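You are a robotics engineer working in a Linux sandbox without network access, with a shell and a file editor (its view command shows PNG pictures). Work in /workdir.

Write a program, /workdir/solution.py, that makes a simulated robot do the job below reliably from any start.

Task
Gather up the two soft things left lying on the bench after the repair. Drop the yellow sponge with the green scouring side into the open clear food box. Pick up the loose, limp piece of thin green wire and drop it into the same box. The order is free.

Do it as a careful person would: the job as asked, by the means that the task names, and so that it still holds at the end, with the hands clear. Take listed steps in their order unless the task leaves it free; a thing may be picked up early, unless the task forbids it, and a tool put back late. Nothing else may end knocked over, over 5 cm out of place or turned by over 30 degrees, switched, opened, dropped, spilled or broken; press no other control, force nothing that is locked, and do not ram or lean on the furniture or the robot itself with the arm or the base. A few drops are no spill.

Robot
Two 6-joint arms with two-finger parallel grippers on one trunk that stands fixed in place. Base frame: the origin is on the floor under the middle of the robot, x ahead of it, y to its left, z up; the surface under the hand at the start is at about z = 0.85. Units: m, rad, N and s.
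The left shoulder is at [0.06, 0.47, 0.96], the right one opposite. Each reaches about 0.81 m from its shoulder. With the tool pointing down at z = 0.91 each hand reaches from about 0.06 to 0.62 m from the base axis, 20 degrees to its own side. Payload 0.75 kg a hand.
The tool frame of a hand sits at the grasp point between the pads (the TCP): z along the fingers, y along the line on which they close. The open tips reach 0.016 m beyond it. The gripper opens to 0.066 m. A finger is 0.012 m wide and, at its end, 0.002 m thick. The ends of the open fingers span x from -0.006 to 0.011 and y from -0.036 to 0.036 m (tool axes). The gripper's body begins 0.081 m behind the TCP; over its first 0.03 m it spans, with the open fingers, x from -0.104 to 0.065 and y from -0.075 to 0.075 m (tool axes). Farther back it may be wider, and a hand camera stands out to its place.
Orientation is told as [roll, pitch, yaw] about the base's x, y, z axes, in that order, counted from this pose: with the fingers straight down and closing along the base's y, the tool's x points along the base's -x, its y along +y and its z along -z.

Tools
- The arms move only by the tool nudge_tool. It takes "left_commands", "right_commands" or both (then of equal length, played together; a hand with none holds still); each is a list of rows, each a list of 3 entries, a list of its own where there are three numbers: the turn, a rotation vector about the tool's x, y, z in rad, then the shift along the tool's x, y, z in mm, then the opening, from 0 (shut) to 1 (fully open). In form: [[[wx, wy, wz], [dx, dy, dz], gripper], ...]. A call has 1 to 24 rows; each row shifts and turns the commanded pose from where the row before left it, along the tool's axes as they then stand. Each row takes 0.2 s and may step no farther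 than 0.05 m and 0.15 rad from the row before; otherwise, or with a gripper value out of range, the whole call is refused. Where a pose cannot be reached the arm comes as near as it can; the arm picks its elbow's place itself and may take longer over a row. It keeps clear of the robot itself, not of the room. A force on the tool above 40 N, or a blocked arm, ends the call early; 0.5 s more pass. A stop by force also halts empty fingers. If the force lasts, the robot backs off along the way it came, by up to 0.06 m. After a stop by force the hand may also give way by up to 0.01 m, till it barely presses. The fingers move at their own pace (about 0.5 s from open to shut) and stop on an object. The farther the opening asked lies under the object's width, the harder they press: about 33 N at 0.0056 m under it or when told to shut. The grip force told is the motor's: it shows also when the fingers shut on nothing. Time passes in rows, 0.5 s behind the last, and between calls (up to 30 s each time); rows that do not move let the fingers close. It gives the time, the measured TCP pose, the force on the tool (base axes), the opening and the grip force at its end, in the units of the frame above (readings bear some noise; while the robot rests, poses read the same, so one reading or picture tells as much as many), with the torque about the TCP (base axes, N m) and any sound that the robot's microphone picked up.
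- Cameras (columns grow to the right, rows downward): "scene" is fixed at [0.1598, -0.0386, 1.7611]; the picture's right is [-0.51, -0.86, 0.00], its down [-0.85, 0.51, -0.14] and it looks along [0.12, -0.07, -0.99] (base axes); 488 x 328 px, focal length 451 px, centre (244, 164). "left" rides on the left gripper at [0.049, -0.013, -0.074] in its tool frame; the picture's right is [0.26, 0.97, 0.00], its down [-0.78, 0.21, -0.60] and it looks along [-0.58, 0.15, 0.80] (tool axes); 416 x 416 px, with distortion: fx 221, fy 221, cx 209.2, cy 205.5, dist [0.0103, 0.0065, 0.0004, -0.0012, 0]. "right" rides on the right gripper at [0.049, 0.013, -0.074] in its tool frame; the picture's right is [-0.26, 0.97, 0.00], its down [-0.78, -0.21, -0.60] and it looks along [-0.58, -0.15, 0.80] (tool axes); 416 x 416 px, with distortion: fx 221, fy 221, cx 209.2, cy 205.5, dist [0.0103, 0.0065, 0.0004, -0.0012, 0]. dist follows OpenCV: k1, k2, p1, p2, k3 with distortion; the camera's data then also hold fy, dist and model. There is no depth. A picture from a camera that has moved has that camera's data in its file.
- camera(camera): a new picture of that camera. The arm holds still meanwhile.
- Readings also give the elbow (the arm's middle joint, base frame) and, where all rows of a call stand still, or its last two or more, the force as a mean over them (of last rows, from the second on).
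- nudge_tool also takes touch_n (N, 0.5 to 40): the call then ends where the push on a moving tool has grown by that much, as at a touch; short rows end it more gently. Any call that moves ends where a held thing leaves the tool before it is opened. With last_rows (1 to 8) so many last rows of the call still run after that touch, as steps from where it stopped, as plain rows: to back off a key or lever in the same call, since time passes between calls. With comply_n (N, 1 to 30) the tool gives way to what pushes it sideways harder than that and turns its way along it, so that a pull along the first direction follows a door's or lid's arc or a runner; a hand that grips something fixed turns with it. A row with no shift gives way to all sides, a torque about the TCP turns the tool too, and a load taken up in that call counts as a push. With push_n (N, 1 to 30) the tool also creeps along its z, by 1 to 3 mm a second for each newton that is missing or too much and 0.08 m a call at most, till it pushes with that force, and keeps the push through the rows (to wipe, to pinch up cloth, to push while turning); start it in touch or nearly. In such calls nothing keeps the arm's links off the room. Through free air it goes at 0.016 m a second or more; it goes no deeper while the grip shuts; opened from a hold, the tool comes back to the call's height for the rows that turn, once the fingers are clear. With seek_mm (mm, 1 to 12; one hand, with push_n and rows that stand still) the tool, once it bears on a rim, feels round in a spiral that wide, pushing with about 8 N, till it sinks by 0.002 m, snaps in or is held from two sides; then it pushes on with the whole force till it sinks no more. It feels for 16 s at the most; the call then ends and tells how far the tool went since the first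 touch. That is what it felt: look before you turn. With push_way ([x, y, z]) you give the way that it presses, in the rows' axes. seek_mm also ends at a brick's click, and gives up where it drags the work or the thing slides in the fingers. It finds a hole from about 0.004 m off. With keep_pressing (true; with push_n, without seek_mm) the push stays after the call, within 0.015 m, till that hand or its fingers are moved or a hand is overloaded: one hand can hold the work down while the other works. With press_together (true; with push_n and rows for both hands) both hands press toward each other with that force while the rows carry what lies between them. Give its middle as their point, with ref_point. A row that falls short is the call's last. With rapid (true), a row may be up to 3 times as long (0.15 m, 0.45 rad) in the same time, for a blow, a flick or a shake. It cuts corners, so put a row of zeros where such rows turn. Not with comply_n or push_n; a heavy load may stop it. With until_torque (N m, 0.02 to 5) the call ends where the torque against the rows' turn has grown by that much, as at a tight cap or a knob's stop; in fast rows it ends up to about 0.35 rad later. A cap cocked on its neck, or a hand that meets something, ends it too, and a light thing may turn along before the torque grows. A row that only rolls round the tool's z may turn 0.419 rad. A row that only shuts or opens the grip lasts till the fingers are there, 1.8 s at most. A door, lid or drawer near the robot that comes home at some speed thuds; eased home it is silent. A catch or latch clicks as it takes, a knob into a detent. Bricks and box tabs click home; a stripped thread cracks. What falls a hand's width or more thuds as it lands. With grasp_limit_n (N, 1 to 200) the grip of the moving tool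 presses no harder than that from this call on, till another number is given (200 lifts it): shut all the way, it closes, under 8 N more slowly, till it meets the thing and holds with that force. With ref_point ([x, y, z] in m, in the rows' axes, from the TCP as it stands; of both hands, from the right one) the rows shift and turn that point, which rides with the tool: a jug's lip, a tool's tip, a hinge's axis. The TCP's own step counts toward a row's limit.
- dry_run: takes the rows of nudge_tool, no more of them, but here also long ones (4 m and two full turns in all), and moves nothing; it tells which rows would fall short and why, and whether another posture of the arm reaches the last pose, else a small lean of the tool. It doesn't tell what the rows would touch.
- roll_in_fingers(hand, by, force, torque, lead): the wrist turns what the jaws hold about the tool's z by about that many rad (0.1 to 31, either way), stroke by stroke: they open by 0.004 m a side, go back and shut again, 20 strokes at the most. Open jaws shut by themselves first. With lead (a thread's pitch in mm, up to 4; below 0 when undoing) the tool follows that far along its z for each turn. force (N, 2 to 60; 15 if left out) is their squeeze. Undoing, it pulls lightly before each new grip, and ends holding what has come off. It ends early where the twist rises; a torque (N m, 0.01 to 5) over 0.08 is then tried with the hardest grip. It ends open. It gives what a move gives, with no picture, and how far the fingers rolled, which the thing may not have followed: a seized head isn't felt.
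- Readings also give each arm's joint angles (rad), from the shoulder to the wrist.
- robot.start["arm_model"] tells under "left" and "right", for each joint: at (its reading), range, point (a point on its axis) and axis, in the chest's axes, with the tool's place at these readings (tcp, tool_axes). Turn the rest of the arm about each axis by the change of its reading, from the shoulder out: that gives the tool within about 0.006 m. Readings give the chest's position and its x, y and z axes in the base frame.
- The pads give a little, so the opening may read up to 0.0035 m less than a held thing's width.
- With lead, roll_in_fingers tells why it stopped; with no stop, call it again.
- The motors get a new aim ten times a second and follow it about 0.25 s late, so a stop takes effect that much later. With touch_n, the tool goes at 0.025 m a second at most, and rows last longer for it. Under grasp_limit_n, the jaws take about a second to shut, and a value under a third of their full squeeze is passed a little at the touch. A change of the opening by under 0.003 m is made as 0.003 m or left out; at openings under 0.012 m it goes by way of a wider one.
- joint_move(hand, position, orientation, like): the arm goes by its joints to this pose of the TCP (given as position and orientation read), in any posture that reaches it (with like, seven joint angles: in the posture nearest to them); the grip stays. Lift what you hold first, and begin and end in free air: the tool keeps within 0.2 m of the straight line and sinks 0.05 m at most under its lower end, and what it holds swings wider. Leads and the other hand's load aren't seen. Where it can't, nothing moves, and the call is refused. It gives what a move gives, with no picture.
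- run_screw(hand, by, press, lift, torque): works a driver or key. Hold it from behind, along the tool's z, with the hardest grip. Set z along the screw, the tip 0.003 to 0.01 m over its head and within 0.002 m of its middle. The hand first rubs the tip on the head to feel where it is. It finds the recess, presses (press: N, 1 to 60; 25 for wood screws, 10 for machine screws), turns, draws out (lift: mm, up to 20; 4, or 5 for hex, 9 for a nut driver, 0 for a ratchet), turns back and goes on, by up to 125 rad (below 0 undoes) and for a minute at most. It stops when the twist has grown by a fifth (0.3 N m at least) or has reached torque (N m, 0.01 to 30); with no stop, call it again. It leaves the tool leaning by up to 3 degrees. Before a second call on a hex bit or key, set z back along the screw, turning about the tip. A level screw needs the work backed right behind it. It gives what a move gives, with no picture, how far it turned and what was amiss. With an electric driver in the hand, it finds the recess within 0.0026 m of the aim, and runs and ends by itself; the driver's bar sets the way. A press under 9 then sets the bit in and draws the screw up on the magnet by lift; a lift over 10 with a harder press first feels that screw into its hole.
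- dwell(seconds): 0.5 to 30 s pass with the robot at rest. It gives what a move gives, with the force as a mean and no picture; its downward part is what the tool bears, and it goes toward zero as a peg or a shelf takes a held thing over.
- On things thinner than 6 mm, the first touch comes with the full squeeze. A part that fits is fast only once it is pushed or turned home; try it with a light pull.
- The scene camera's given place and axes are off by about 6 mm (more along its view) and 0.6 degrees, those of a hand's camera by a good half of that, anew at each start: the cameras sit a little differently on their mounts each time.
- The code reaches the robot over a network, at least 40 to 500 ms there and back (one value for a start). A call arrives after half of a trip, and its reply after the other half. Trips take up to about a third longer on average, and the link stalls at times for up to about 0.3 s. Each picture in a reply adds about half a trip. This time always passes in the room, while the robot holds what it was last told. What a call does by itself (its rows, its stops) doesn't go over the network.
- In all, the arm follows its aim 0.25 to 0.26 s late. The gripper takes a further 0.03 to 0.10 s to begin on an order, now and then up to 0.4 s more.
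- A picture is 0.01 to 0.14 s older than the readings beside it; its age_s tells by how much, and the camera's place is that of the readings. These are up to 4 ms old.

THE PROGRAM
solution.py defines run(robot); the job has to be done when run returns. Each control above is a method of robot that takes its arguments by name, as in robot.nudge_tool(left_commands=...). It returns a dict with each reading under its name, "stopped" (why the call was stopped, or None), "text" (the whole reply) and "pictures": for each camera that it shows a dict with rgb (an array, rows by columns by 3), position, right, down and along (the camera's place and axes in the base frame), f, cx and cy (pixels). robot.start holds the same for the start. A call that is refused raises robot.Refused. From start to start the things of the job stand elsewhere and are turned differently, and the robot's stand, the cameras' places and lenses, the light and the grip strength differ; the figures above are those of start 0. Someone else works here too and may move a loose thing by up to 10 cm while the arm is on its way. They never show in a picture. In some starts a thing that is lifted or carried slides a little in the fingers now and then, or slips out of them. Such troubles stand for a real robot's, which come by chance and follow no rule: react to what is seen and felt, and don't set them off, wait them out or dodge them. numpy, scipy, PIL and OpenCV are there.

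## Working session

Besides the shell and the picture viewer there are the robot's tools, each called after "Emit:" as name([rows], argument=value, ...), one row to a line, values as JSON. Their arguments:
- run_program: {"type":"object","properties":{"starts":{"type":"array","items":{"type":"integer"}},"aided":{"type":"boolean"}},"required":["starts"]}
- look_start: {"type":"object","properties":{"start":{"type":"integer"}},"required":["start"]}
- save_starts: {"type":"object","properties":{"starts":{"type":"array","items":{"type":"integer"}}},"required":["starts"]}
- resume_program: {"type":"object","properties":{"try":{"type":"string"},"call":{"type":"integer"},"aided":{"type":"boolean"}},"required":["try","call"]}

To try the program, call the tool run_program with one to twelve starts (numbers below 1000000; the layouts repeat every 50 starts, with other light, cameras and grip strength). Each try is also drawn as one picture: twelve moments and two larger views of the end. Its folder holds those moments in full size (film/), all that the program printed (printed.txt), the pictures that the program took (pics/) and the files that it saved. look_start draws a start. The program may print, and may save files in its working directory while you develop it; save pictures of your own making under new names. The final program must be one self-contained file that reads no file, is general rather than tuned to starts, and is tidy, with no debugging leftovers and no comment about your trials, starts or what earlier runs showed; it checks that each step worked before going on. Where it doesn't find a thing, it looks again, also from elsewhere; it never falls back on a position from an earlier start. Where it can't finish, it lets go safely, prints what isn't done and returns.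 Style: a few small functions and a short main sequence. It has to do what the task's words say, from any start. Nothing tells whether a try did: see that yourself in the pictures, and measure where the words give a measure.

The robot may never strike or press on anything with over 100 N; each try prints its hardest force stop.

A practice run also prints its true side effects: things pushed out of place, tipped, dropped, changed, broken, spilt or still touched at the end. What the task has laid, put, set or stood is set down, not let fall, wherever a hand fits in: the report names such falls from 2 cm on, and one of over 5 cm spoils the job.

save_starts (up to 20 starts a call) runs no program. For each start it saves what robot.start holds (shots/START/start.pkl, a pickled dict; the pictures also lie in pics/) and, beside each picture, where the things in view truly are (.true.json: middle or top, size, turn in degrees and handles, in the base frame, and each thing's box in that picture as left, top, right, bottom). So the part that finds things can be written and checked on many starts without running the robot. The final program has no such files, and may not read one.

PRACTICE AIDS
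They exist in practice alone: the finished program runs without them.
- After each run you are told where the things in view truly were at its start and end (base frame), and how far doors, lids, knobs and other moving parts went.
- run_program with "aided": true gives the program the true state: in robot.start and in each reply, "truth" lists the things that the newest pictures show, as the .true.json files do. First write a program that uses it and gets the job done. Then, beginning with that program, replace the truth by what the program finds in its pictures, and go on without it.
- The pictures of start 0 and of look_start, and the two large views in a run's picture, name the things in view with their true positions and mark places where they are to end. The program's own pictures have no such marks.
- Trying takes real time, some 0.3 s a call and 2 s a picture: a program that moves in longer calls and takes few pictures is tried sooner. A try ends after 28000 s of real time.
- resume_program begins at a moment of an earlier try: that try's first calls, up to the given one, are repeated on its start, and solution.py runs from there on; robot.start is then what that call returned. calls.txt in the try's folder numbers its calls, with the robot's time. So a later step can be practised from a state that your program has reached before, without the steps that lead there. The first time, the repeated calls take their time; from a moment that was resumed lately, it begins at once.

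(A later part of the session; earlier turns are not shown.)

View /workdir/view/a.png

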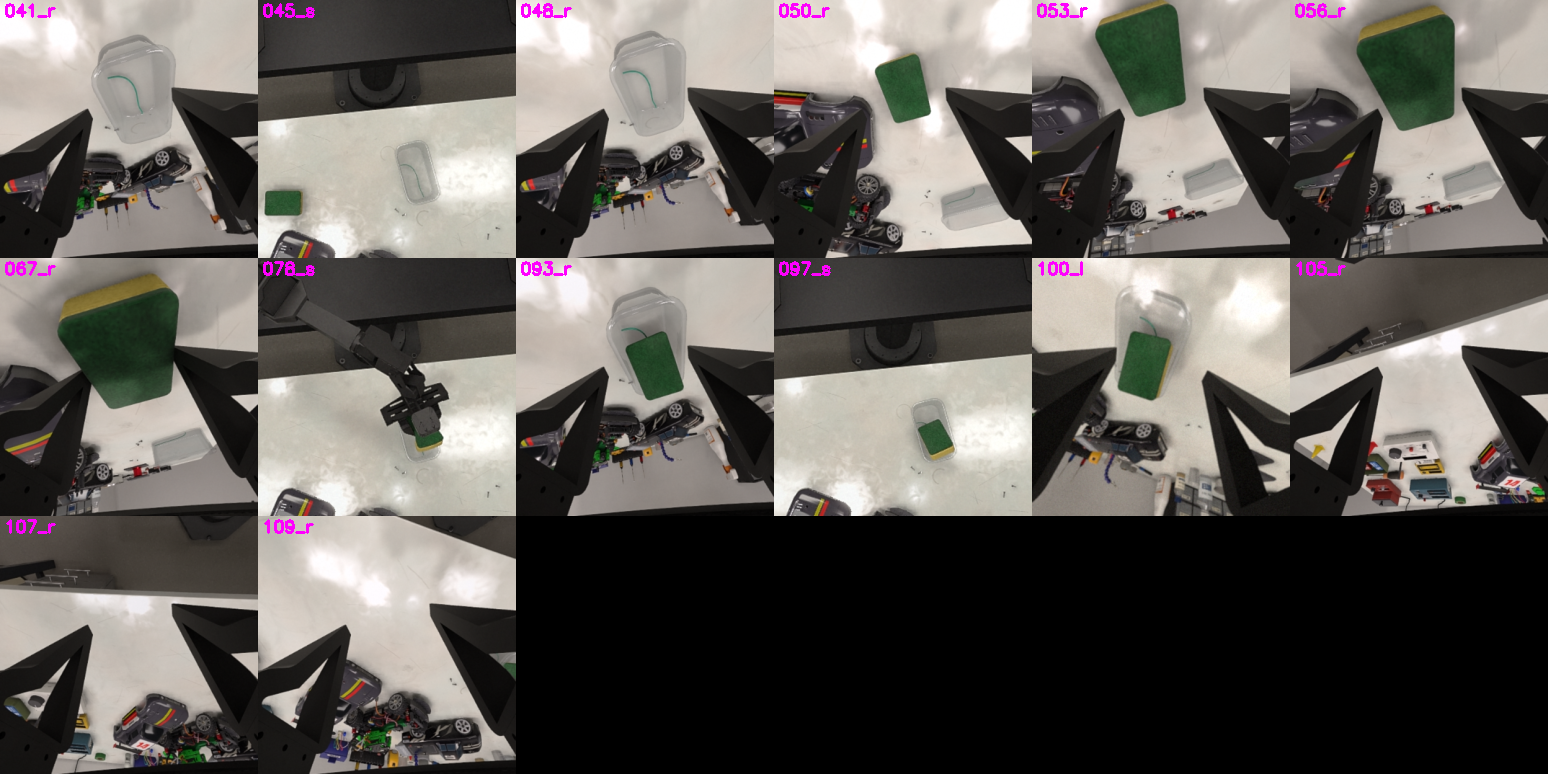

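View /workdir/view/b.png

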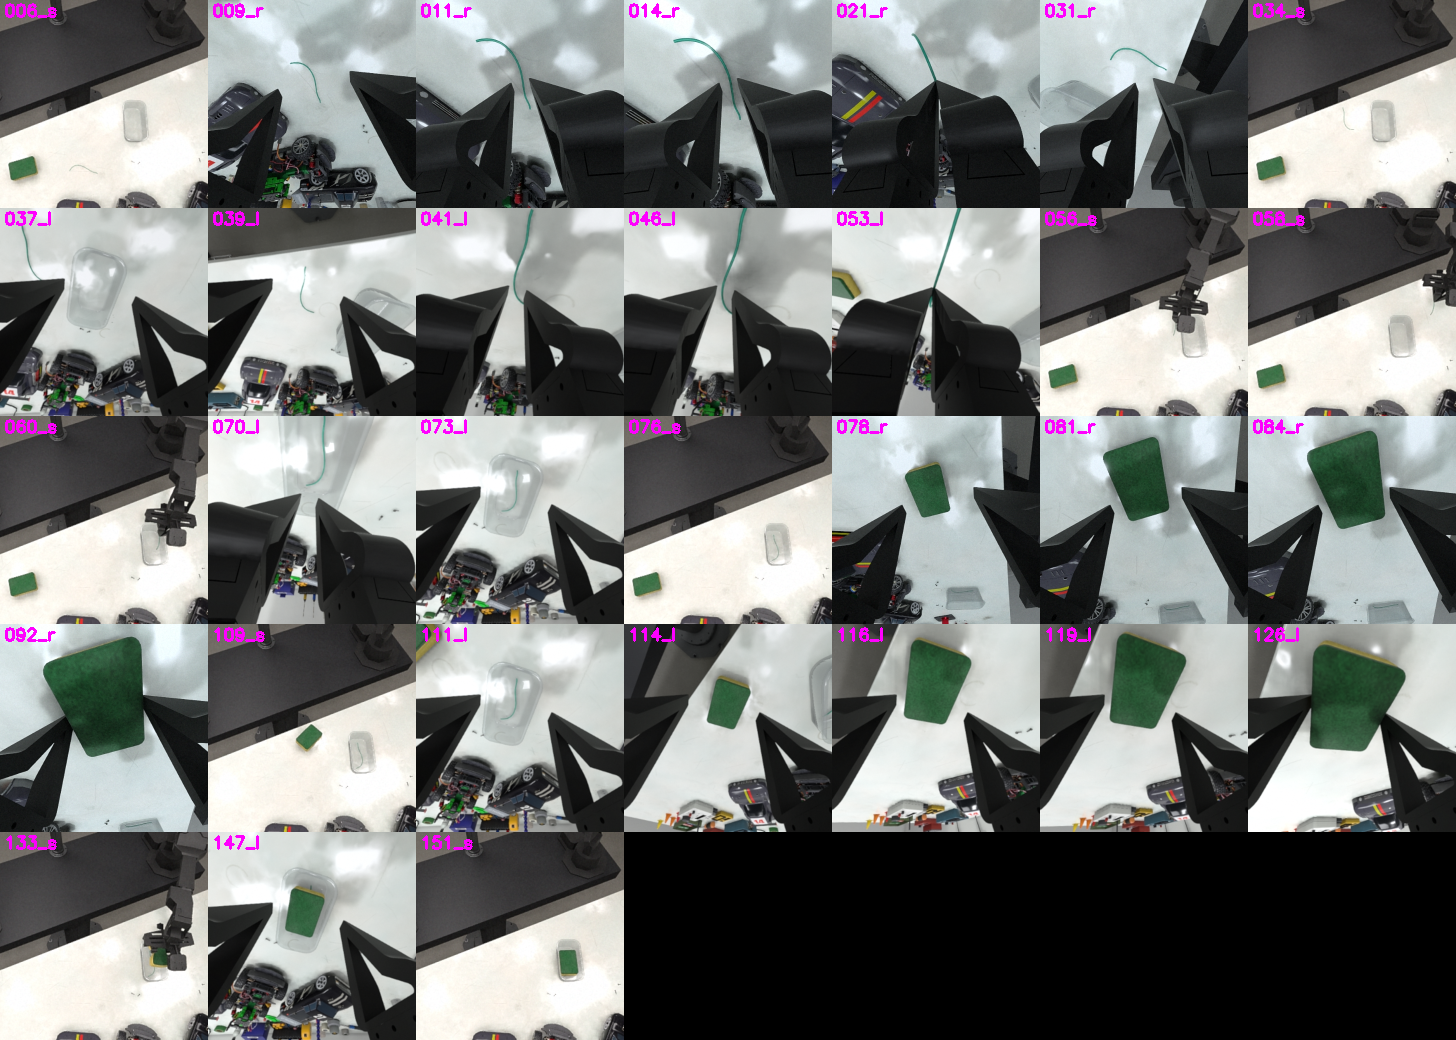

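```bash
cd /workdir; ls; cmp solution.py dev/solution_076.py && echo same; wc solution.py; cat dev/p2.py
```

```text
dev
pics
runs
shots
solution.py
start0
view
same
 1002  5481 46048 solution.py


def sponge_corners(sponge):
    corners = np.mgrid[-0.5:1, -0.5:1, -1:1].reshape(3, -1).T * sponge.size
    return turn(sponge.yaw).apply(corners) + sponge.top


def beyond_rim(box, points):
    return outside(local(box, points), BOX_SIZE, BOX_CORNER)


def on_floor(view, box, pixels):
    return view.on_plane(pixels, box.top[2] - BOX_SIZE[2] + 0.004, box.tilt)


def shows_inside(view, box, pixels):
    """Whether all the pixels lie within the box's mouth, or on its floor as seen through a wall."""
    in_mouth = view.on_plane(pixels, box.top[2], box.tilt)
    return np.minimum(beyond_rim(box, in_mouth), beyond_rim(box, on_floor(view, box, pixels))).max() < 0


def sponge_is_in(view, box):
    patches = cv2.findContours(sponge_mask(view), cv2.RETR_EXTERNAL, cv2.CHAIN_APPROX_NONE)[0]
    return any(shows_inside(view, box, pixels) for pixels in patches
               if norm(np.ptp(on_floor(view, box, pixels), axis=0)) > 0.08)


def wire_is_in(view, box):
    return any(shows_inside(view, box, pixels) for pixels in wire_strands(view)
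               if np.median(beyond_rim(box, on_floor(view, box, pixels))) < -0.011)


def finger_corner(view, corner, other):
    """The pixel of the open fingertip's corner that should be at `corner`, or None if it is unclear."""
    corner, other = view.pixels(np.array([corner, other]))
    column, row = np.round(corner).astype(int) - 34
    inward = (other - corner) / norm(other - corner)
    window = cv2.resize(view.rgb[row:row + 68, column:column + 68], None, fx=4, fy=4)
    dark = window.mean(-1) < (np.percentile(window, 3) + np.percentile(window, 80)) / 2
    labels = cv2.connectedComponents((dark & (window[..., 1] - window[..., 0] < 0.06)).astype(np.uint8))[1]
    outer = 0 if inward[0] > 0 else -1
    finger = labels == 1 + np.argmax(np.bincount(labels[:, outer], minlength=2)[1:])
    if finger.mean() < 0.03 or finger[0].any() or finger[:, -1 - outer].any():
        return None
    pixels = (np.argwhere(finger)[:, ::-1] + 0.5) / 4 - 0.5 + [column, row]
    return pixels[np.argmax(pixels @ (inward - [0, 1.2]))]


def eye_from_corners(view, corners, pixels):
    """Where the camera has to be to show the two corners at these pixels."""
    across = [np.eye(3) - np.outer(ray, ray) / (ray @ ray) for ray in view.rays(pixels)]
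    eye = np.linalg.solve(sum(across), sum(a @ corner for a, corner in zip(across, corners)))
    fits = norm(across[0] @ (eye - corners[0])) < 0.001 and norm(eye - view.origin) < 0.018
    return eye if fits else view.origin


# ---------------------------------------------------------------- moving

class Setback(Exception):
    """A step did not work; the attempt has to be made anew."""


def rotation_of(pose):
    return Rotation.from_euler("zxy", pose[3:]) * DOWN


def rotation_of_camera(picture):
    return Rotation.from_matrix(np.transpose([picture["right"], picture["down"], picture["along"]]))


def pitch_of(pose):
    """How far the tool leans about the line on which the fingers close."""
    return Rotation.from_euler("zxy", pose[3:]).as_euler("xyz")[1]


def tcp_of(pose):
    return pose[:3] + rotation_of(pose).apply(HAND_LENGTH * UP)


class Arm:
    """One arm. A pose is the wrist's position, the tool's yaw, and its lean about x and y."""

    def __init__(self, robot, side):
        self.robot, self.side = robot, side
        self.outward = 1 if side == "left" else -1
        self.shoulder = np.array([0.06, 0.47 * self.outward, 0.96])
        self.read(robot.start)
        self.aim, self.opening = self.pose, OPEN
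        self.partner = self.pick_pose = self.pick_grip = None
        picture = robot.start["pictures"][side]
        self.camera_offset = self.rotation.inv().apply(picture["position"] - self.position)
        self.camera_rotation = self.rotation.inv() * rotation_of_camera(picture)
        self.corner_pixels = [], []
        self.view_of(picture)

    def read(self, reply):
        self.position = np.array(reply[self.side + "_position"])
        self.rotation = Rotation.from_euler("xyz", reply[self.side + "_orientation"]) * DOWN
        self.pose = self.pose_of(self.position, self.rotation)
        self.joints = reply[self.side + "_joint angles"]
        self.gap, self.grip = reply[self.side + "_finger_gap"], reply[self.side + "_grasp_force"]

    def pose_of(self, position, rotation):
        yaw, *lean = (rotation * DOWN.inv()).as_euler("zxy")
        yaw = wrap(yaw + 0.6 * self.outward) - 0.6 * self.outward
        return np.r_[position - rotation.apply(HAND_LENGTH * UP), yaw, lean]

    def place(self, offset, tilt=LEVEL):
        """Where points given in the tool's axes are."""
        return self.position + (tilt * self.rotation).apply(offset)

    def distance(self, points):
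        return norm((points - self.shoulder)[..., :2])

    def bearing(self, point):
        return np.arctan2(*(point - self.shoulder)[1::-1])

    def holds(self):
        return self.grip > LEAST_GRIP and self.opening < OPEN

    def reach(self, point, heading, offset=(0, 0, 0), tilt=LEVEL, near=None, roll_cost=3, roll=0, pitch=0):
        """The pose nearest to this roll and pitch that brings `offset` (tool axes) to `point`, and its cost.

        The fingers close across `heading`, with the yaw nearest to `near` or to the arm's bearing.
        """
        near = self.bearing(point) if near is None else near
        rolls, pitches = np.radians(np.mgrid[-50:51, -50:51].reshape(2, -1))
        yaws = np.full_like(rolls, near + wrap(heading - near, np.pi))
        rotations = Rotation.from_euler("xyz", np.c_[rolls, pitches, yaws]) * DOWN
        positions, rotations = point - rotations.apply(offset), tilt.inv() * rotations
        lack = norm(positions - rotations.apply(HAND_LENGTH * UP) - self.shoulder) - ARM_LENGTH
        costs = (pitches - pitch) ** 2 + roll_cost * (rolls - roll) ** 2 + 1000 * lack.clip(0)
        best = np.argmin(costs)
        return self.pose_of(positions[best], rotations[best]), costs[best]

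    def over(self, box):
        """The most upright pose for a drop into the box, and its cost."""
        return self.reach(box.top + 0.06 * UP, box.yaw, FINGER_TIP)

    def drops_well(self, box):
        """Whether this arm is upright enough over the box, or the other one is not much better."""
        return self.over(box)[1] <= max(MOST_LEAN ** 2, 2 * self.partner.over(box)[1])

    def rows_to(self, aim, step, rest):
        """Even rows from the commanded pose to `aim`, with `rest` still ones after them."""
        change = aim - self.aim
        swing = norm(change[4:])
        count = 1 + int(max((norm(change[:3]) + HAND_LENGTH * swing) / step, (abs(change[3]) + swing) / 0.14))
        poses = [self.aim + change * min(1, k / count) for k in range(count + rest + 1)]
        return [[(rotation_of(a).inv() * rotation_of(b)).as_rotvec().tolist(),
                 (1000 * rotation_of(a).inv().apply(tcp_of(b) - tcp_of(a))).tolist(), self.opening / OPEN]
                for a, b in zip(poses, poses[1:])]

    def play(self, rows, **options):
        """Returns why the rows ended early, or None."""
        for first in range(0, len(rows), 24):
            reply = self.robot.nudge_tool(**{self.side + "_commands": rows[first:first + 24]}, **options)
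            self.read(reply)
            if reply["stopped"] or "out of reach" in reply["text"]:
                self.aim = self.pose
                return reply["stopped"] or f"the {self.side} arm fell short"
        return None

    def go(self, aim, step=0.03, rest=0, **options):
        """Moves the commanded pose to `aim`. A soft load may be reported lost while it is still held."""
        for _ in range(8):
            trouble = self.play(self.rows_to(aim, step, rest), **options)
            if trouble is None:
                self.aim = aim
                return
            if not ("left the tool" in trouble and self.holds()):
                break
        raise Setback(trouble)

    def close_in(self, point, offset, tilt=LEVEL, within=0.001):
        """Brings `offset` (tool axes) down to `point`.

        Shoulder and elbow stick when they reverse, so they only sink; the wrist steers.
        """
        for _ in range(8):
            x, y, z = point - self.place(offset, tilt)
            if np.hypot(x, y) < within and z > -0.002:
                return
            sink = min(0.75 * z, -0.002) if z <= -0.002 else 0
            self.go(self.aim + [0, 0, sink, 0, y / HAND_LENGTH, -x / HAND_LENGTH], 0.012)

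    def set_opening(self, opening, rest=0, **options):
        self.opening = opening
        self.play(self.rows_to(self.aim, 1, rest), **options)

    def rise(self, height=TRAVEL_HEIGHT):
        """Goes straight up to that height, leaning over where the arm gets too short."""
        if tcp_of(self.aim)[2] < height - 0.005:
            pose = self.aim + np.r_[(height - tcp_of(self.aim)[2]) * UP, 0, 0, 0]
            if norm(pose[:3] - self.shoulder) > ARM_LENGTH:
                pose = self.reach(tcp_of(pose), self.aim[3], near=self.aim[3], roll_cost=1)[0]
            self.go(pose, 0.02)

    def note_pick(self, grip):
        self.pick_pose, self.pick_grip = self.pose, grip

    def return_to_pick(self):
        """Goes back down to just above where the last load was picked up."""
        if norm((self.pose - self.pick_pose)[:2]) > 0.04:
            self.rise()
            self.go(self.reach(np.r_[tcp_of(self.pick_pose)[:2], TRAVEL_HEIGHT], self.pick_pose[3],
                               near=self.pick_pose[3])[0])
        self.go(self.pick_pose + np.r_[RELEASE_HEIGHT * UP, 0, 0, 0], 0.015)

    def work_on_bench(self, *openings):
        """Feels for the bench, and sets these openings with the fingertips resting on it."""
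        self.go(self.aim, rest=8, push_n=3, grasp_limit_n=FULL_SQUEEZE)
        for opening in openings:
            self.set_opening(opening, rest=5, push_n=3)
        self.aim = np.r_[self.pose[:3] - 0.008 * UP, self.aim[3:]]

    def park(self):
        """Goes out of the scene camera's way; the move by joints sets the commanded pose exactly."""
        position, orientation = [0.24, 0.56 * self.outward, BENCH + 0.25], [0, 0, -0.3 * self.outward]
        if norm(self.position - position) > 0.05:
            self.rise()
            self.opening = OPEN
            self.go(self.pose_of(position, turn(orientation[2]) * DOWN), 0.04)
            self.read(self.robot.joint_move(hand=self.side, position=position, orientation=orientation,
                                            like=self.joints))

    def view_of(self, picture):
        """A picture of the hand camera, corrected by the open fingertips for how it sits on its mount."""
        self.rotation = rotation_of_camera(picture) * self.camera_rotation.inv()
        self.position = picture["position"] - self.rotation.apply(self.camera_offset)
        view, corners = View(picture, self.position), self.place(TIP_CORNERS)
        if self.gap > OPEN - 0.001 and self.position[2] > BENCH + 0.08:
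            for seen, corner, other in zip(self.corner_pixels, corners, corners[::-1]):
                pixel = finger_corner(view, corner, other)
                seen += [] if pixel is None else [pixel]
                seen.sort(key=lambda pixel: pixel[1])
        if all(self.corner_pixels):
            view.origin = eye_from_corners(view, corners, [seen[len(seen) // 2] for seen in self.corner_pixels])
        return view

    def look(self):
        return self.view_of(self.robot.camera(camera=self.side)["pictures"][self.side])

    def look_at(self, point, heading, distance, lead=0.22):
        """Takes a view with the open hand over a point, which lies ahead by `lead` times the distance."""
        self.rise()
        self.opening = OPEN
        self.go(self.reach(point, heading, (-lead * distance, 0, distance), roll_cost=1)[0])
        return self.look()


# ---------------------------------------------------------------- looking for things

def look_from_above(robot):
    return View(robot.camera(camera="scene")["pictures"]["scene"])


def search(name, find, arms):
    """Looks round the bench with the hands, from slightly different places each time."""
    for arm in arms:
        for x, y in SEARCH_SPOTS + np.random.uniform(-0.04, 0.04, 2):
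            spot = np.array([x, y * arm.outward, BENCH])
            found = find(arm.look_at(spot, arm.bearing(spot), 0.19))
            if found is not None:
                arm.park()
                return found
        arm.park()
    raise Setback(f"the {name} is not to be seen")


def inspect(arm, rough):
    """Looks into the box; returns the view and the box as this hand sees it in this posture."""
    for distance, lead in ((0.115, 0.32), (0.115, 0.55), (0.14, 0.35), (0.095, 0.3)):
        view = arm.look_at(rough.top, rough.yaw, distance, lead)
        box = find_box(view, area_round(rough.top, 0.04))
        if box and shows_whole(view, box) and abs(wrap(box.yaw - rough.yaw, np.pi)) < 0.15:
            return view, box._replace(yaw=arm.pose[3] + wrap(box.yaw - arm.pose[3], np.pi))
    raise Setback("the box is not where it was")


def arm_for(box, arms):
    return min(arms, key=lambda arm: arm.over(box)[1])


def locate_box(scene, arms):
    """The box as the scene shows it. A hand has to confirm a faint one, else the hands search."""
    box = find_box(scene, least_score=FAINT)
    if box and box.score < CLEAR:
        arm = arm_for(box, arms)
        try:
            inspect(arm, box)
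        except Setback:
            box = None
        arm.park()
    return box or search("box", find_box, arms)


def at_tips(arm, mask_of, within=14):
    """For each fingertip, whether the mask shows within so many pixels of it."""
    view = arm.look()
    pixels = np.argwhere(mask_of(view))[:, None, ::-1]
    tips = [arm.place([FINGER_TIP + [x, y, 0] for x in (-0.006, 0, 0.006)]) for y in (-arm.gap / 2, arm.gap / 2)]
    return np.array([np.sum(norm(pixels - view.pixels(tip)).min(1) < within) > 10 for tip in tips])


def wire_clings(arm):
    """Whether the wire stays at a fingertip while the hand swings forward."""
    tips, aim = at_tips(arm, wire_mask), arm.aim
    if tips.any():
        arm.go(aim - [0, 0, 0, 0, 0, 0.35], 0.02)
        tips &= at_tips(arm, wire_mask)
        arm.go(aim, 0.02)
    return tips.any()


def free_spot(scene, box, arms, cell=0.005):
    """A place on the bare bench that both arms reach well."""
    grid = np.mgrid[0.15:0.6:cell, -0.3:0.3:cell, BENCH:1:1][..., 0].transpose(1, 2, 0)
    bare = scene.sample(cv2.erode(scene.rgb.min(-1), square(3)), grid) > 0.5
    bare[3:] &= bare[:-3].copy()    # more room toward the bench's near edge
    bare &= beyond_rim(box, grid.reshape(-1, 3)).reshape(bare.shape) > 0.01
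    room = cell * cv2.distanceTransform(bare.astype(np.uint8), cv2.DIST_L2, 5)
    costs = np.max([arm.distance(grid) for arm in arms], axis=0) + 15 * (0.075 - room).clip(0)
    return grid[np.unravel_index(np.argmin(costs), costs.shape)]


# ---------------------------------------------------------------- picking up

def examine_sponge(arm, sponge, box):
    """The sponge as the hand sees it from close above, or None unless it lies there, beside the box."""
    seen = find_sponge(arm.look_at(sponge.top, sponge.yaw, 0.13))
    there = seen is not None and norm((seen.top - sponge.top)[:2]) < 0.05
    return seen if there and beyond_rim(box, seen.top) > BOX_BERTH else None


def follow_sponge(view, sponge):
    """The sponge as this view shows it, if it shows it clearly, else as it was seen before."""
    seen = find_sponge(view)
    if seen is None or seen.score < 0.75:
        return sponge
    if norm((seen.top - sponge.top)[:2]) > 0.02:
        raise Setback("the sponge has been moved")
    return seen


def straddle(arm, sponge, side, depth, pitch):
    """Brings the open fingertips down past the edges of the sponge, which is as wide as they are.

    The hand is slightly canted: the finger on `side` goes down first, by `depth`, and
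    nudges the sponge along, so that the other one just clears its edge.
    """
    yaw = arm.pose[3] + wrap(sponge.yaw - arm.pose[3], np.pi)
    tip = FINGER_TIP + [0, side * OPEN / 2, 0]

    def beside(gap, height):
        top = (sponge.top[2] + BENCH + sponge.size[2]) / 2 + 0.008 * abs(arm.rotation.apply([1, 0, 0])[2])
        return np.r_[sponge.top[:2], top] + turn(yaw).apply([0, side * (OPEN / 2 + gap), height])

    def canted(height):
        return arm.reach(beside(0.003, height), yaw, tip, sponge.tilt, yaw, 30, -side * CANT, pitch)[0]

    arm.go(canted(0.05), 0.02)
    sponge = follow_sponge(arm.look(), sponge)
    for height in (0.035, 0.02):
        arm.go(arm.aim + canted(height) - arm.pose)
    sponge = follow_sponge(arm.look(), sponge)
    for gap, height in ((0.003, -depth), (-0.003, -depth), (-0.004, -0.014)):
        arm.close_in(beside(gap, height), tip, sponge.tilt, 0.0015)
    return sponge


def edge_caught(arm, sponge):
    """Whether a finger is seen to dent or tip the flat-lying sponge; a far leaning hand cannot tell."""
    if sponge.size[1] < FLAT_GRIP.shut or norm(arm.pose[4:]) > 0.4:
        return False
    seen = find_sponge(arm.look())
    return seen is None or seen.score < 0.75 or (seen.tilt * sponge.tilt.inv()).magnitude() > 0.03


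def pick_sponge(arm, sponge, box):
    """Grips the sponge across its width and lifts it; returns its corners in the tool's axes.

    If the hand will have to lean far over the box, it leans here too, so that the sponge lands flat.
    """
    away = np.copysign(1, arm.rotation.apply([0, 1, 0]) @ (sponge.top - box.top))
    pitch = np.clip(pitch_of(arm.over(box)[0]) + MOST_SLOPE, -MOST_SLOPE, 0) if arm.drops_well(box) else 0
    for side, depth in ((away, 0.0035), (-away, 0.001), (away, 0.006)):
        sponge = straddle(arm, sponge, side, depth, pitch)
        arm.note_pick(FLAT_GRIP)
        if not edge_caught(arm, sponge):
            break
    arm.close_in(arm.place((0, 0, 0.013)), (0, 0, 0), within=0.002)
    held = (sponge.tilt * arm.rotation).inv().apply(sponge_corners(sponge) - arm.position)
    for grip in (FLAT_GRIP, SIDE_GRIP):
        if not arm.holds():
            arm.note_pick(grip)
            arm.set_opening(grip.shut, grasp_limit_n=FULL_SQUEEZE)
    arm.rise()
    if not arm.holds():
        raise Setback("the fingers missed the sponge")
    return held - [0, held[:, 1].mean(), 0]


def stretch_of(wire, index):
    """The middle and the direction of the stretch of wire round one of its points."""
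    around = wire[norm(wire - wire[index]) < 0.01]
    return around.mean(0), direction(around)


def wire_grasp(wire, box):
    """The stretch to pinch: near the wire's middle, and clear of the box."""
    farthest = norm(wire[:, None] - wire).max(1)
    return stretch_of(wire, np.argmin(farthest + 2 * (0.035 - beyond_rim(box, wire)).clip(0)))


def examine_wire(arm, wire, box):
    """The wire as the hand sees it from close above, or None unless it lies there, beside the box."""
    point, heading = wire_grasp(wire, box)
    seen = find_wire(arm.look_at(point, heading, 0.14), area_round(point, 0.08))
    there = seen is not None and norm(seen - point).min() < 0.05
    return seen if there and beyond_rim(box, wire_grasp(seen, box)[0]) > BOX_BERTH else None


def follow_wire(view, point):
    """The middle of the stretch of wire at the point; the point itself if a finger hides the wire there."""
    for pixels in wire_strands(view):
        piece = view.on_plane(pixels, BENCH)
        if norm(piece - point).min() < 0.015:
            return stretch_of(piece, np.argmin(norm(piece - point)))[0]
    if view.sample(view.grey, point[None, None]) > 0.4:
        raise Setback("the wire has been moved")
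    return point


def pick_wire(arm, wire, box):
    """Pinches the wire and lifts it; returns its points in the tool's axes."""
    point, heading = wire_grasp(wire, box)
    shape = turn(-heading).apply(wire - point) * [1, 0.5, 0]    # its bend will partly roll downward
    arm.opening = WIRE_GRIP.release
    arm.go(arm.reach(point + 0.045 * UP, heading, FINGER_TIP, near=arm.pose[3])[0])
    for clearance in (0.014, 0.012):
        point = follow_wire(arm.look(), point)
        arm.close_in(point + clearance * UP, FINGER_TIP, within=0.002)
    arm.work_on_bench(0.005)
    arm.set_opening(WIRE_GRIP.shut, grasp_limit_n=GENTLE_SQUEEZE)
    held = FINGER_TIP + (arm.rotation.inv() * turn(heading)).apply(shape)
    arm.note_pick(WIRE_GRIP)
    arm.rise()
    if not at_tips(arm, lifted_wire_mask, 40).any():
        raise Setback("the fingers missed the wire")
    return held


# ---------------------------------------------------------------- letting go

def hand_outline(opening):
    """Points on the fingers' flanks, the camera and the gripper's body, in the tool's axes."""
    back = np.linspace(0, 0.097, 25)
    flanks = [np.c_[x + widening * back, side * (opening / 2 + 0.003 + 0.4 * back), 0.016 - back]
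              for side in (-1, 1) for x, widening in ((0.011, 0.2), (-0.006, -0.2))]
    body = [[x, y, -0.081] for x in (-0.104, 0, 0.065) for y in (-0.075, 0, 0.075)]
    return np.vstack(flanks + [body, [0.07, 0, -0.06]])


def depth_of(held, rotation):
    """How far the load or the fingers reach down below the load's middle."""
    return -rotation.apply(np.vstack([held, TIP_CORNERS]) - middle_of(held))[:, 2].min()


def carry(arm, held, point, heading, tilt=LEVEL):
    """Brings the load well clear above a point, with its length along `heading` and as level as it can be."""
    height = 0.07
    for _ in range(2):
        pose = arm.reach(point + height * UP, heading + direction(held), middle_of(held), tilt, heading,
                         pitch=pitch_of(arm.pick_pose))[0]
        height = max(height, 0.04 + depth_of(held, rotation_of(pose)))
    arm.go(pose, 0.02)
    if not arm.holds():
        raise Setback("the load has slipped out of the fingers")


def set_down(arm, held, spot, heading):
    """Lays the load on the bench."""
    carry(arm, held, spot + 0.06 * UP, arm.bearing(spot) + wrap(heading - arm.bearing(spot), np.pi))
    arm.close_in(spot + (depth_of(held, arm.rotation) + RELEASE_HEIGHT) * UP, middle_of(held), within=0.006)
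    arm.set_opening(arm.pick_grip.release, rest=2)


def is_loaded(arm):
    """Whether the load is still there. The sponge can jam even between open fingers, so they feel for it."""
    if arm.pick_grip is WIRE_GRIP:
        return arm.holds() or wire_clings(arm)
    arm.set_opening(arm.pick_grip.shut)
    return arm.holds()


def drop_in(arm, held, box):
    """Lowers the load into the box as far as the opening hand fits, and lets it go."""
    opening, middle = arm.pick_grip.release, middle_of(held)
    hand = (turn(-box.yaw) * box.tilt * arm.rotation).apply(hand_outline(opening) - middle)
    over_rim = outside(hand, BOX_SIZE, BOX_CORNER) > -BOX_FLANGE
    lowest = max(0.004 - hand[over_rim, 2].min(), 0.025 - BOX_SIZE[2])
    for _ in range(3):
        for height in (depth_of(held, box.tilt * arm.rotation) + 0.01, lowest):
            arm.close_in(box.top + height * UP, middle, box.tilt, 0.002)
        arm.set_opening(opening, rest=2)
        if arm.gap < opening - 0.0008:  # fingers that bear on the rim would lift the box
            arm.set_opening(arm.gap - 0.008)
        if arm.pick_grip is not FLAT_GRIP:
            return
        arm.go(arm.aim + np.r_[0.022 * UP, 0, 0, 0], 0.012)     # off a sponge that leans on one finger
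        if not is_loaded(arm):
            return


def empty_hand(arm):
    """Leaves the hand raised and empty; returns whether it was empty already.

    What is still held is put back. A wire that clings to a finger is stripped off
    by shutting and opening on the bench.
    """
    for attempt in range(5):
        arm.rise()
        if arm.pick_pose is None or not is_loaded(arm):
            arm.pick_pose = None
            return attempt == 0
        arm.return_to_pick()
        if arm.holds():
            arm.set_opening(arm.pick_grip.release, rest=2)
        else:
            arm.work_on_bench(*arm.pick_grip)
    return False


# ---------------------------------------------------------------- the job

class Item:
    """A thing to fetch: the steps that are special to it, and how the work on it stands."""

    def __init__(self, name, find, middle, examine, pick, is_in):
        self.name, self.find, self.middle = name, find, middle
        self.examine, self.pick, self.is_in = examine, pick, is_in
        self.done, self.tries = False, 0
        self.mirages = []   # places where it was sighted, but not found on a closer look


def choose_arm(arms, place, scene, box):
    """The arm to pick up what lies at `place`. A thing is handed on only if that brings it nearer."""
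    first, second = sorted(arms, key=lambda arm: 100 * max(arm.distance(place) - PICK_RANGE, 0)
                           + min(arm.over(box)[1], 2))
    if first.drops_well(box) or second.distance(place) > second.distance(free_spot(scene, box, arms)) + 0.03:
        return first
    return second


def same_place(box, other):
    return norm((box.top - other.top)[:2]) < 0.008 and abs(wrap(box.yaw - other.yaw, np.pi)) < 0.1


def deliver(arm, held, scene, rough, box):
    """Drops the load in the box, following it if it is moved; returns where the scene shows the box.

    If only the other arm gets at the box, the load is laid down within its reach instead.
    """
    shown = refine_box(scene, rough)
    unmoved = shown.score < FAINT       # what the scene does not show is taken on trust
    rough = rough if unmoved else shown
    for _ in range(4):
        if not arm.drops_well(rough):
            spot = free_spot(scene, rough, [arm, arm.partner])
            set_down(arm, held, spot, arm.partner.bearing(spot))
            return None
        carry(arm, held, box.top, box.yaw, box.tilt)
        glimpse = refine_box(look_from_above(arm.robot), rough)
        if unmoved or (glimpse.score > FAINT and same_place(glimpse, rough)):
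            drop_in(arm, held, box)
            return rough
        carry(arm, held, box.top + [0, 0.2 * arm.outward, 0], box.yaw, box.tilt)
        seen = find_box(look_from_above(arm.robot), area_round(rough.top, 0.12), min(CLEAR, 0.8 * rough.score))
        if seen is None:
            break
        unmoved = same_place(seen, rough)
        shift, twist = np.r_[(seen.top - rough.top)[:2], 0], wrap(seen.yaw - rough.yaw, np.pi)
        box, rough = box._replace(top=box.top + shift, yaw=box.yaw + twist), seen
    raise Setback("the box is not where it was")


def astray(item, scene, box):
    """The thing, if the scene camera shows it outside the box, but not where it has misled twice."""
    thing = item.find(scene)
    if thing is None or beyond_rim(box, item.middle(thing)) < 0.005:
        return None
    return thing if sum(norm(place - item.middle(thing)) < 0.04 for place in item.mirages) < 2 else None


def fetch(item, arms, scene, rough):
    """One attempt at a thing; it is done once it is seen in the box."""
    thing = astray(item, scene, rough)
    if thing is None:
        arm = arm_for(rough, arms)
        item.done = item.is_in(*inspect(arm, rough))
        if item.done:
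            return
        arm.park()
        thing = search(item.name, item.find, arms)
        if beyond_rim(rough, item.middle(thing)) < -0.015:
            raise Setback(f"the {item.name} is in the box, but not well in")
    arm = choose_arm(arms, item.middle(thing), scene, rough)
    box = inspect(arm, rough)[1] if arm.drops_well(rough) else rough
    seen = item.examine(arm, thing, box)
    if seen is None:
        item.mirages.append(item.middle(thing))
        raise Setback(f"the {item.name} does not lie where it was sighted")
    item.done = False
    rough = deliver(arm, item.pick(arm, seen, box), scene, rough, box)
    item.done = empty_hand(arm) and rough is not None and item.is_in(*inspect(arm, rough))


def clear_away(arms):
    for arm in arms:
        with suppress(Setback, arm.robot.Refused):
            empty_hand(arm)
        for _ in range(3):
            with suppress(Setback, arm.robot.Refused):
                arm.park()


def run(robot):
    arms = right, left = Arm(robot, "right"), Arm(robot, "left")
    right.partner, left.partner = left, right
    items = [Item("wire", find_wire, middle_of, examine_wire, pick_wire, wire_is_in),
             Item("sponge", find_sponge, lambda sponge: sponge.top, examine_sponge, pick_sponge, sponge_is_in)]
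    for _ in range(ATTEMPTS):
        try:
            clear_away(arms)
            scene = look_from_above(robot)
            box = locate_box(scene, arms)
            left_out = [item for item in items if not item.done or astray(item, scene, box) is not None]
            if not left_out:
                break
            item = min(left_out, key=lambda item: item.tries // PATIENCE)
            item.tries += 1
            fetch(item, arms, scene, box)
        except (Setback, robot.Refused) as setback:
            print("Starting over:", setback)
    clear_away(arms)
    for item in items:
        if not item.done:
            print(f"Not done: the {item.name} was not seen in the box.")
```

```bash
cd /workdir/dev; cat chk.py; python3 chk.py 085; ls ../runs | tail -20
```

```text
import sys; from common import *
ims=[]
runs=sorted(glob.glob(f'/workdir/runs/{sys.argv[1]}_*'),key=lambda d:int(d.split('start')[-1]))
import core as S
def pic(p):
    j=json.load(open(p[:-4]+'.json')); j['rgb']=cv2.imread(p)[...,::-1]; return j
for d in runs:
    P=sorted(glob.glob(d+'/pics/*.png'))
    hand=[p for p in P if 'scene' not in p]; sc=[p for p in P if 'scene' in p]
    last=pic(sc[-1]); v=S.View(last); b=S.find_box(v,least_score=0)
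    c=np.round(v.pixels(b.top[None]-[0,0,.03])[0]).astype(int)+60
    def crop(p): return cv2.resize(np.pad(pic(p)['rgb'],((60,60),(60,60),(0,0)))[c[1]-55:c[1]+55,c[0]-55:c[0]+55],(220,220),interpolation=cv2.INTER_CUBIC)
    # the last scene picture with the sponge still outside the box, and no hand over it
    before=None
    for p in sc[-2:0:-1]:
        w=S.View(pic(p)); sp=S.find_sponge(w)
        if sp is not None and S.beyond_rim(b,sp.top)>0.01 and (crop(p).max(-1)<90).mean()<0.45: before=p; break
    im=cv2.resize(cv2.imread(hand[-1])[...,::-1][10:290,70:350],(220,220),interpolation=cv2.INTER_AREA)
    ims.append(label(np.hstack([crop(before or sc[1]),crop(sc[-1]),im]),d.split('start')[1]))
    t=open(d+'/printed.txt').read().strip().replace('Starting over: ','').replace('\n',' | ')
    print(d.split('/')[-1],len(sc)-1,'scene pics',t)
save('a.png',grid(ims,2))
085_start9010 6 scene pics the wire does not lie where it was sighted
085_start9011 7 scene pics 
085_start9012 5 scene pics 
085_start9013 5 scene pics 
085_start9014 5 scene pics 
085_start9015 5 scene pics 
085_start9016 26 scene pics the sponge does not lie where it was sighted | the sponge is in the box, but not well in | the sponge does not lie where it was sighted | the sponge does not lie where it was sighted | the sponge does not lie where it was sighted | the sponge is in the box, but not well in | the sponge is in the box, but not well in | the sponge does not lie where it was sighted | the sponge is in the box, but not well in | the sponge is in the box, but not well in | the sponge is in the box, but not well in | the sponge is in the box, but not well in | the sponge is in the box, but not well in | the sponge does not lie where it was sighted | the sponge does not lie where it was sighted | the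 sponge does not lie where it was sighted | the sponge is in the box, but not well in | the sponge is in the box, but not well in | the sponge is in the box, but not well in | the sponge does not lie where it was sighted | the sponge does not lie where it was sighted | the sponge is in the box, but not well in | Not done: the sponge was not seen in the box.
085_start9017 9 scene pics 
085_start9018 5 scene pics 
085_start9019 9 scene pics 
085_start9020 8 scene pics the sponge has been moved
085_start9021 5 scene pics 
077_start9004
078_start9004
079_start9004
080_start9004
081_start9004
082_start9004
083_start9004
084_start9004
085_start9010
085_start9011
085_start9012
085_start9013
085_start9014
085_start9015
085_start9016
085_start9017
085_start9018
085_start9019
085_start9020
085_start9021
```

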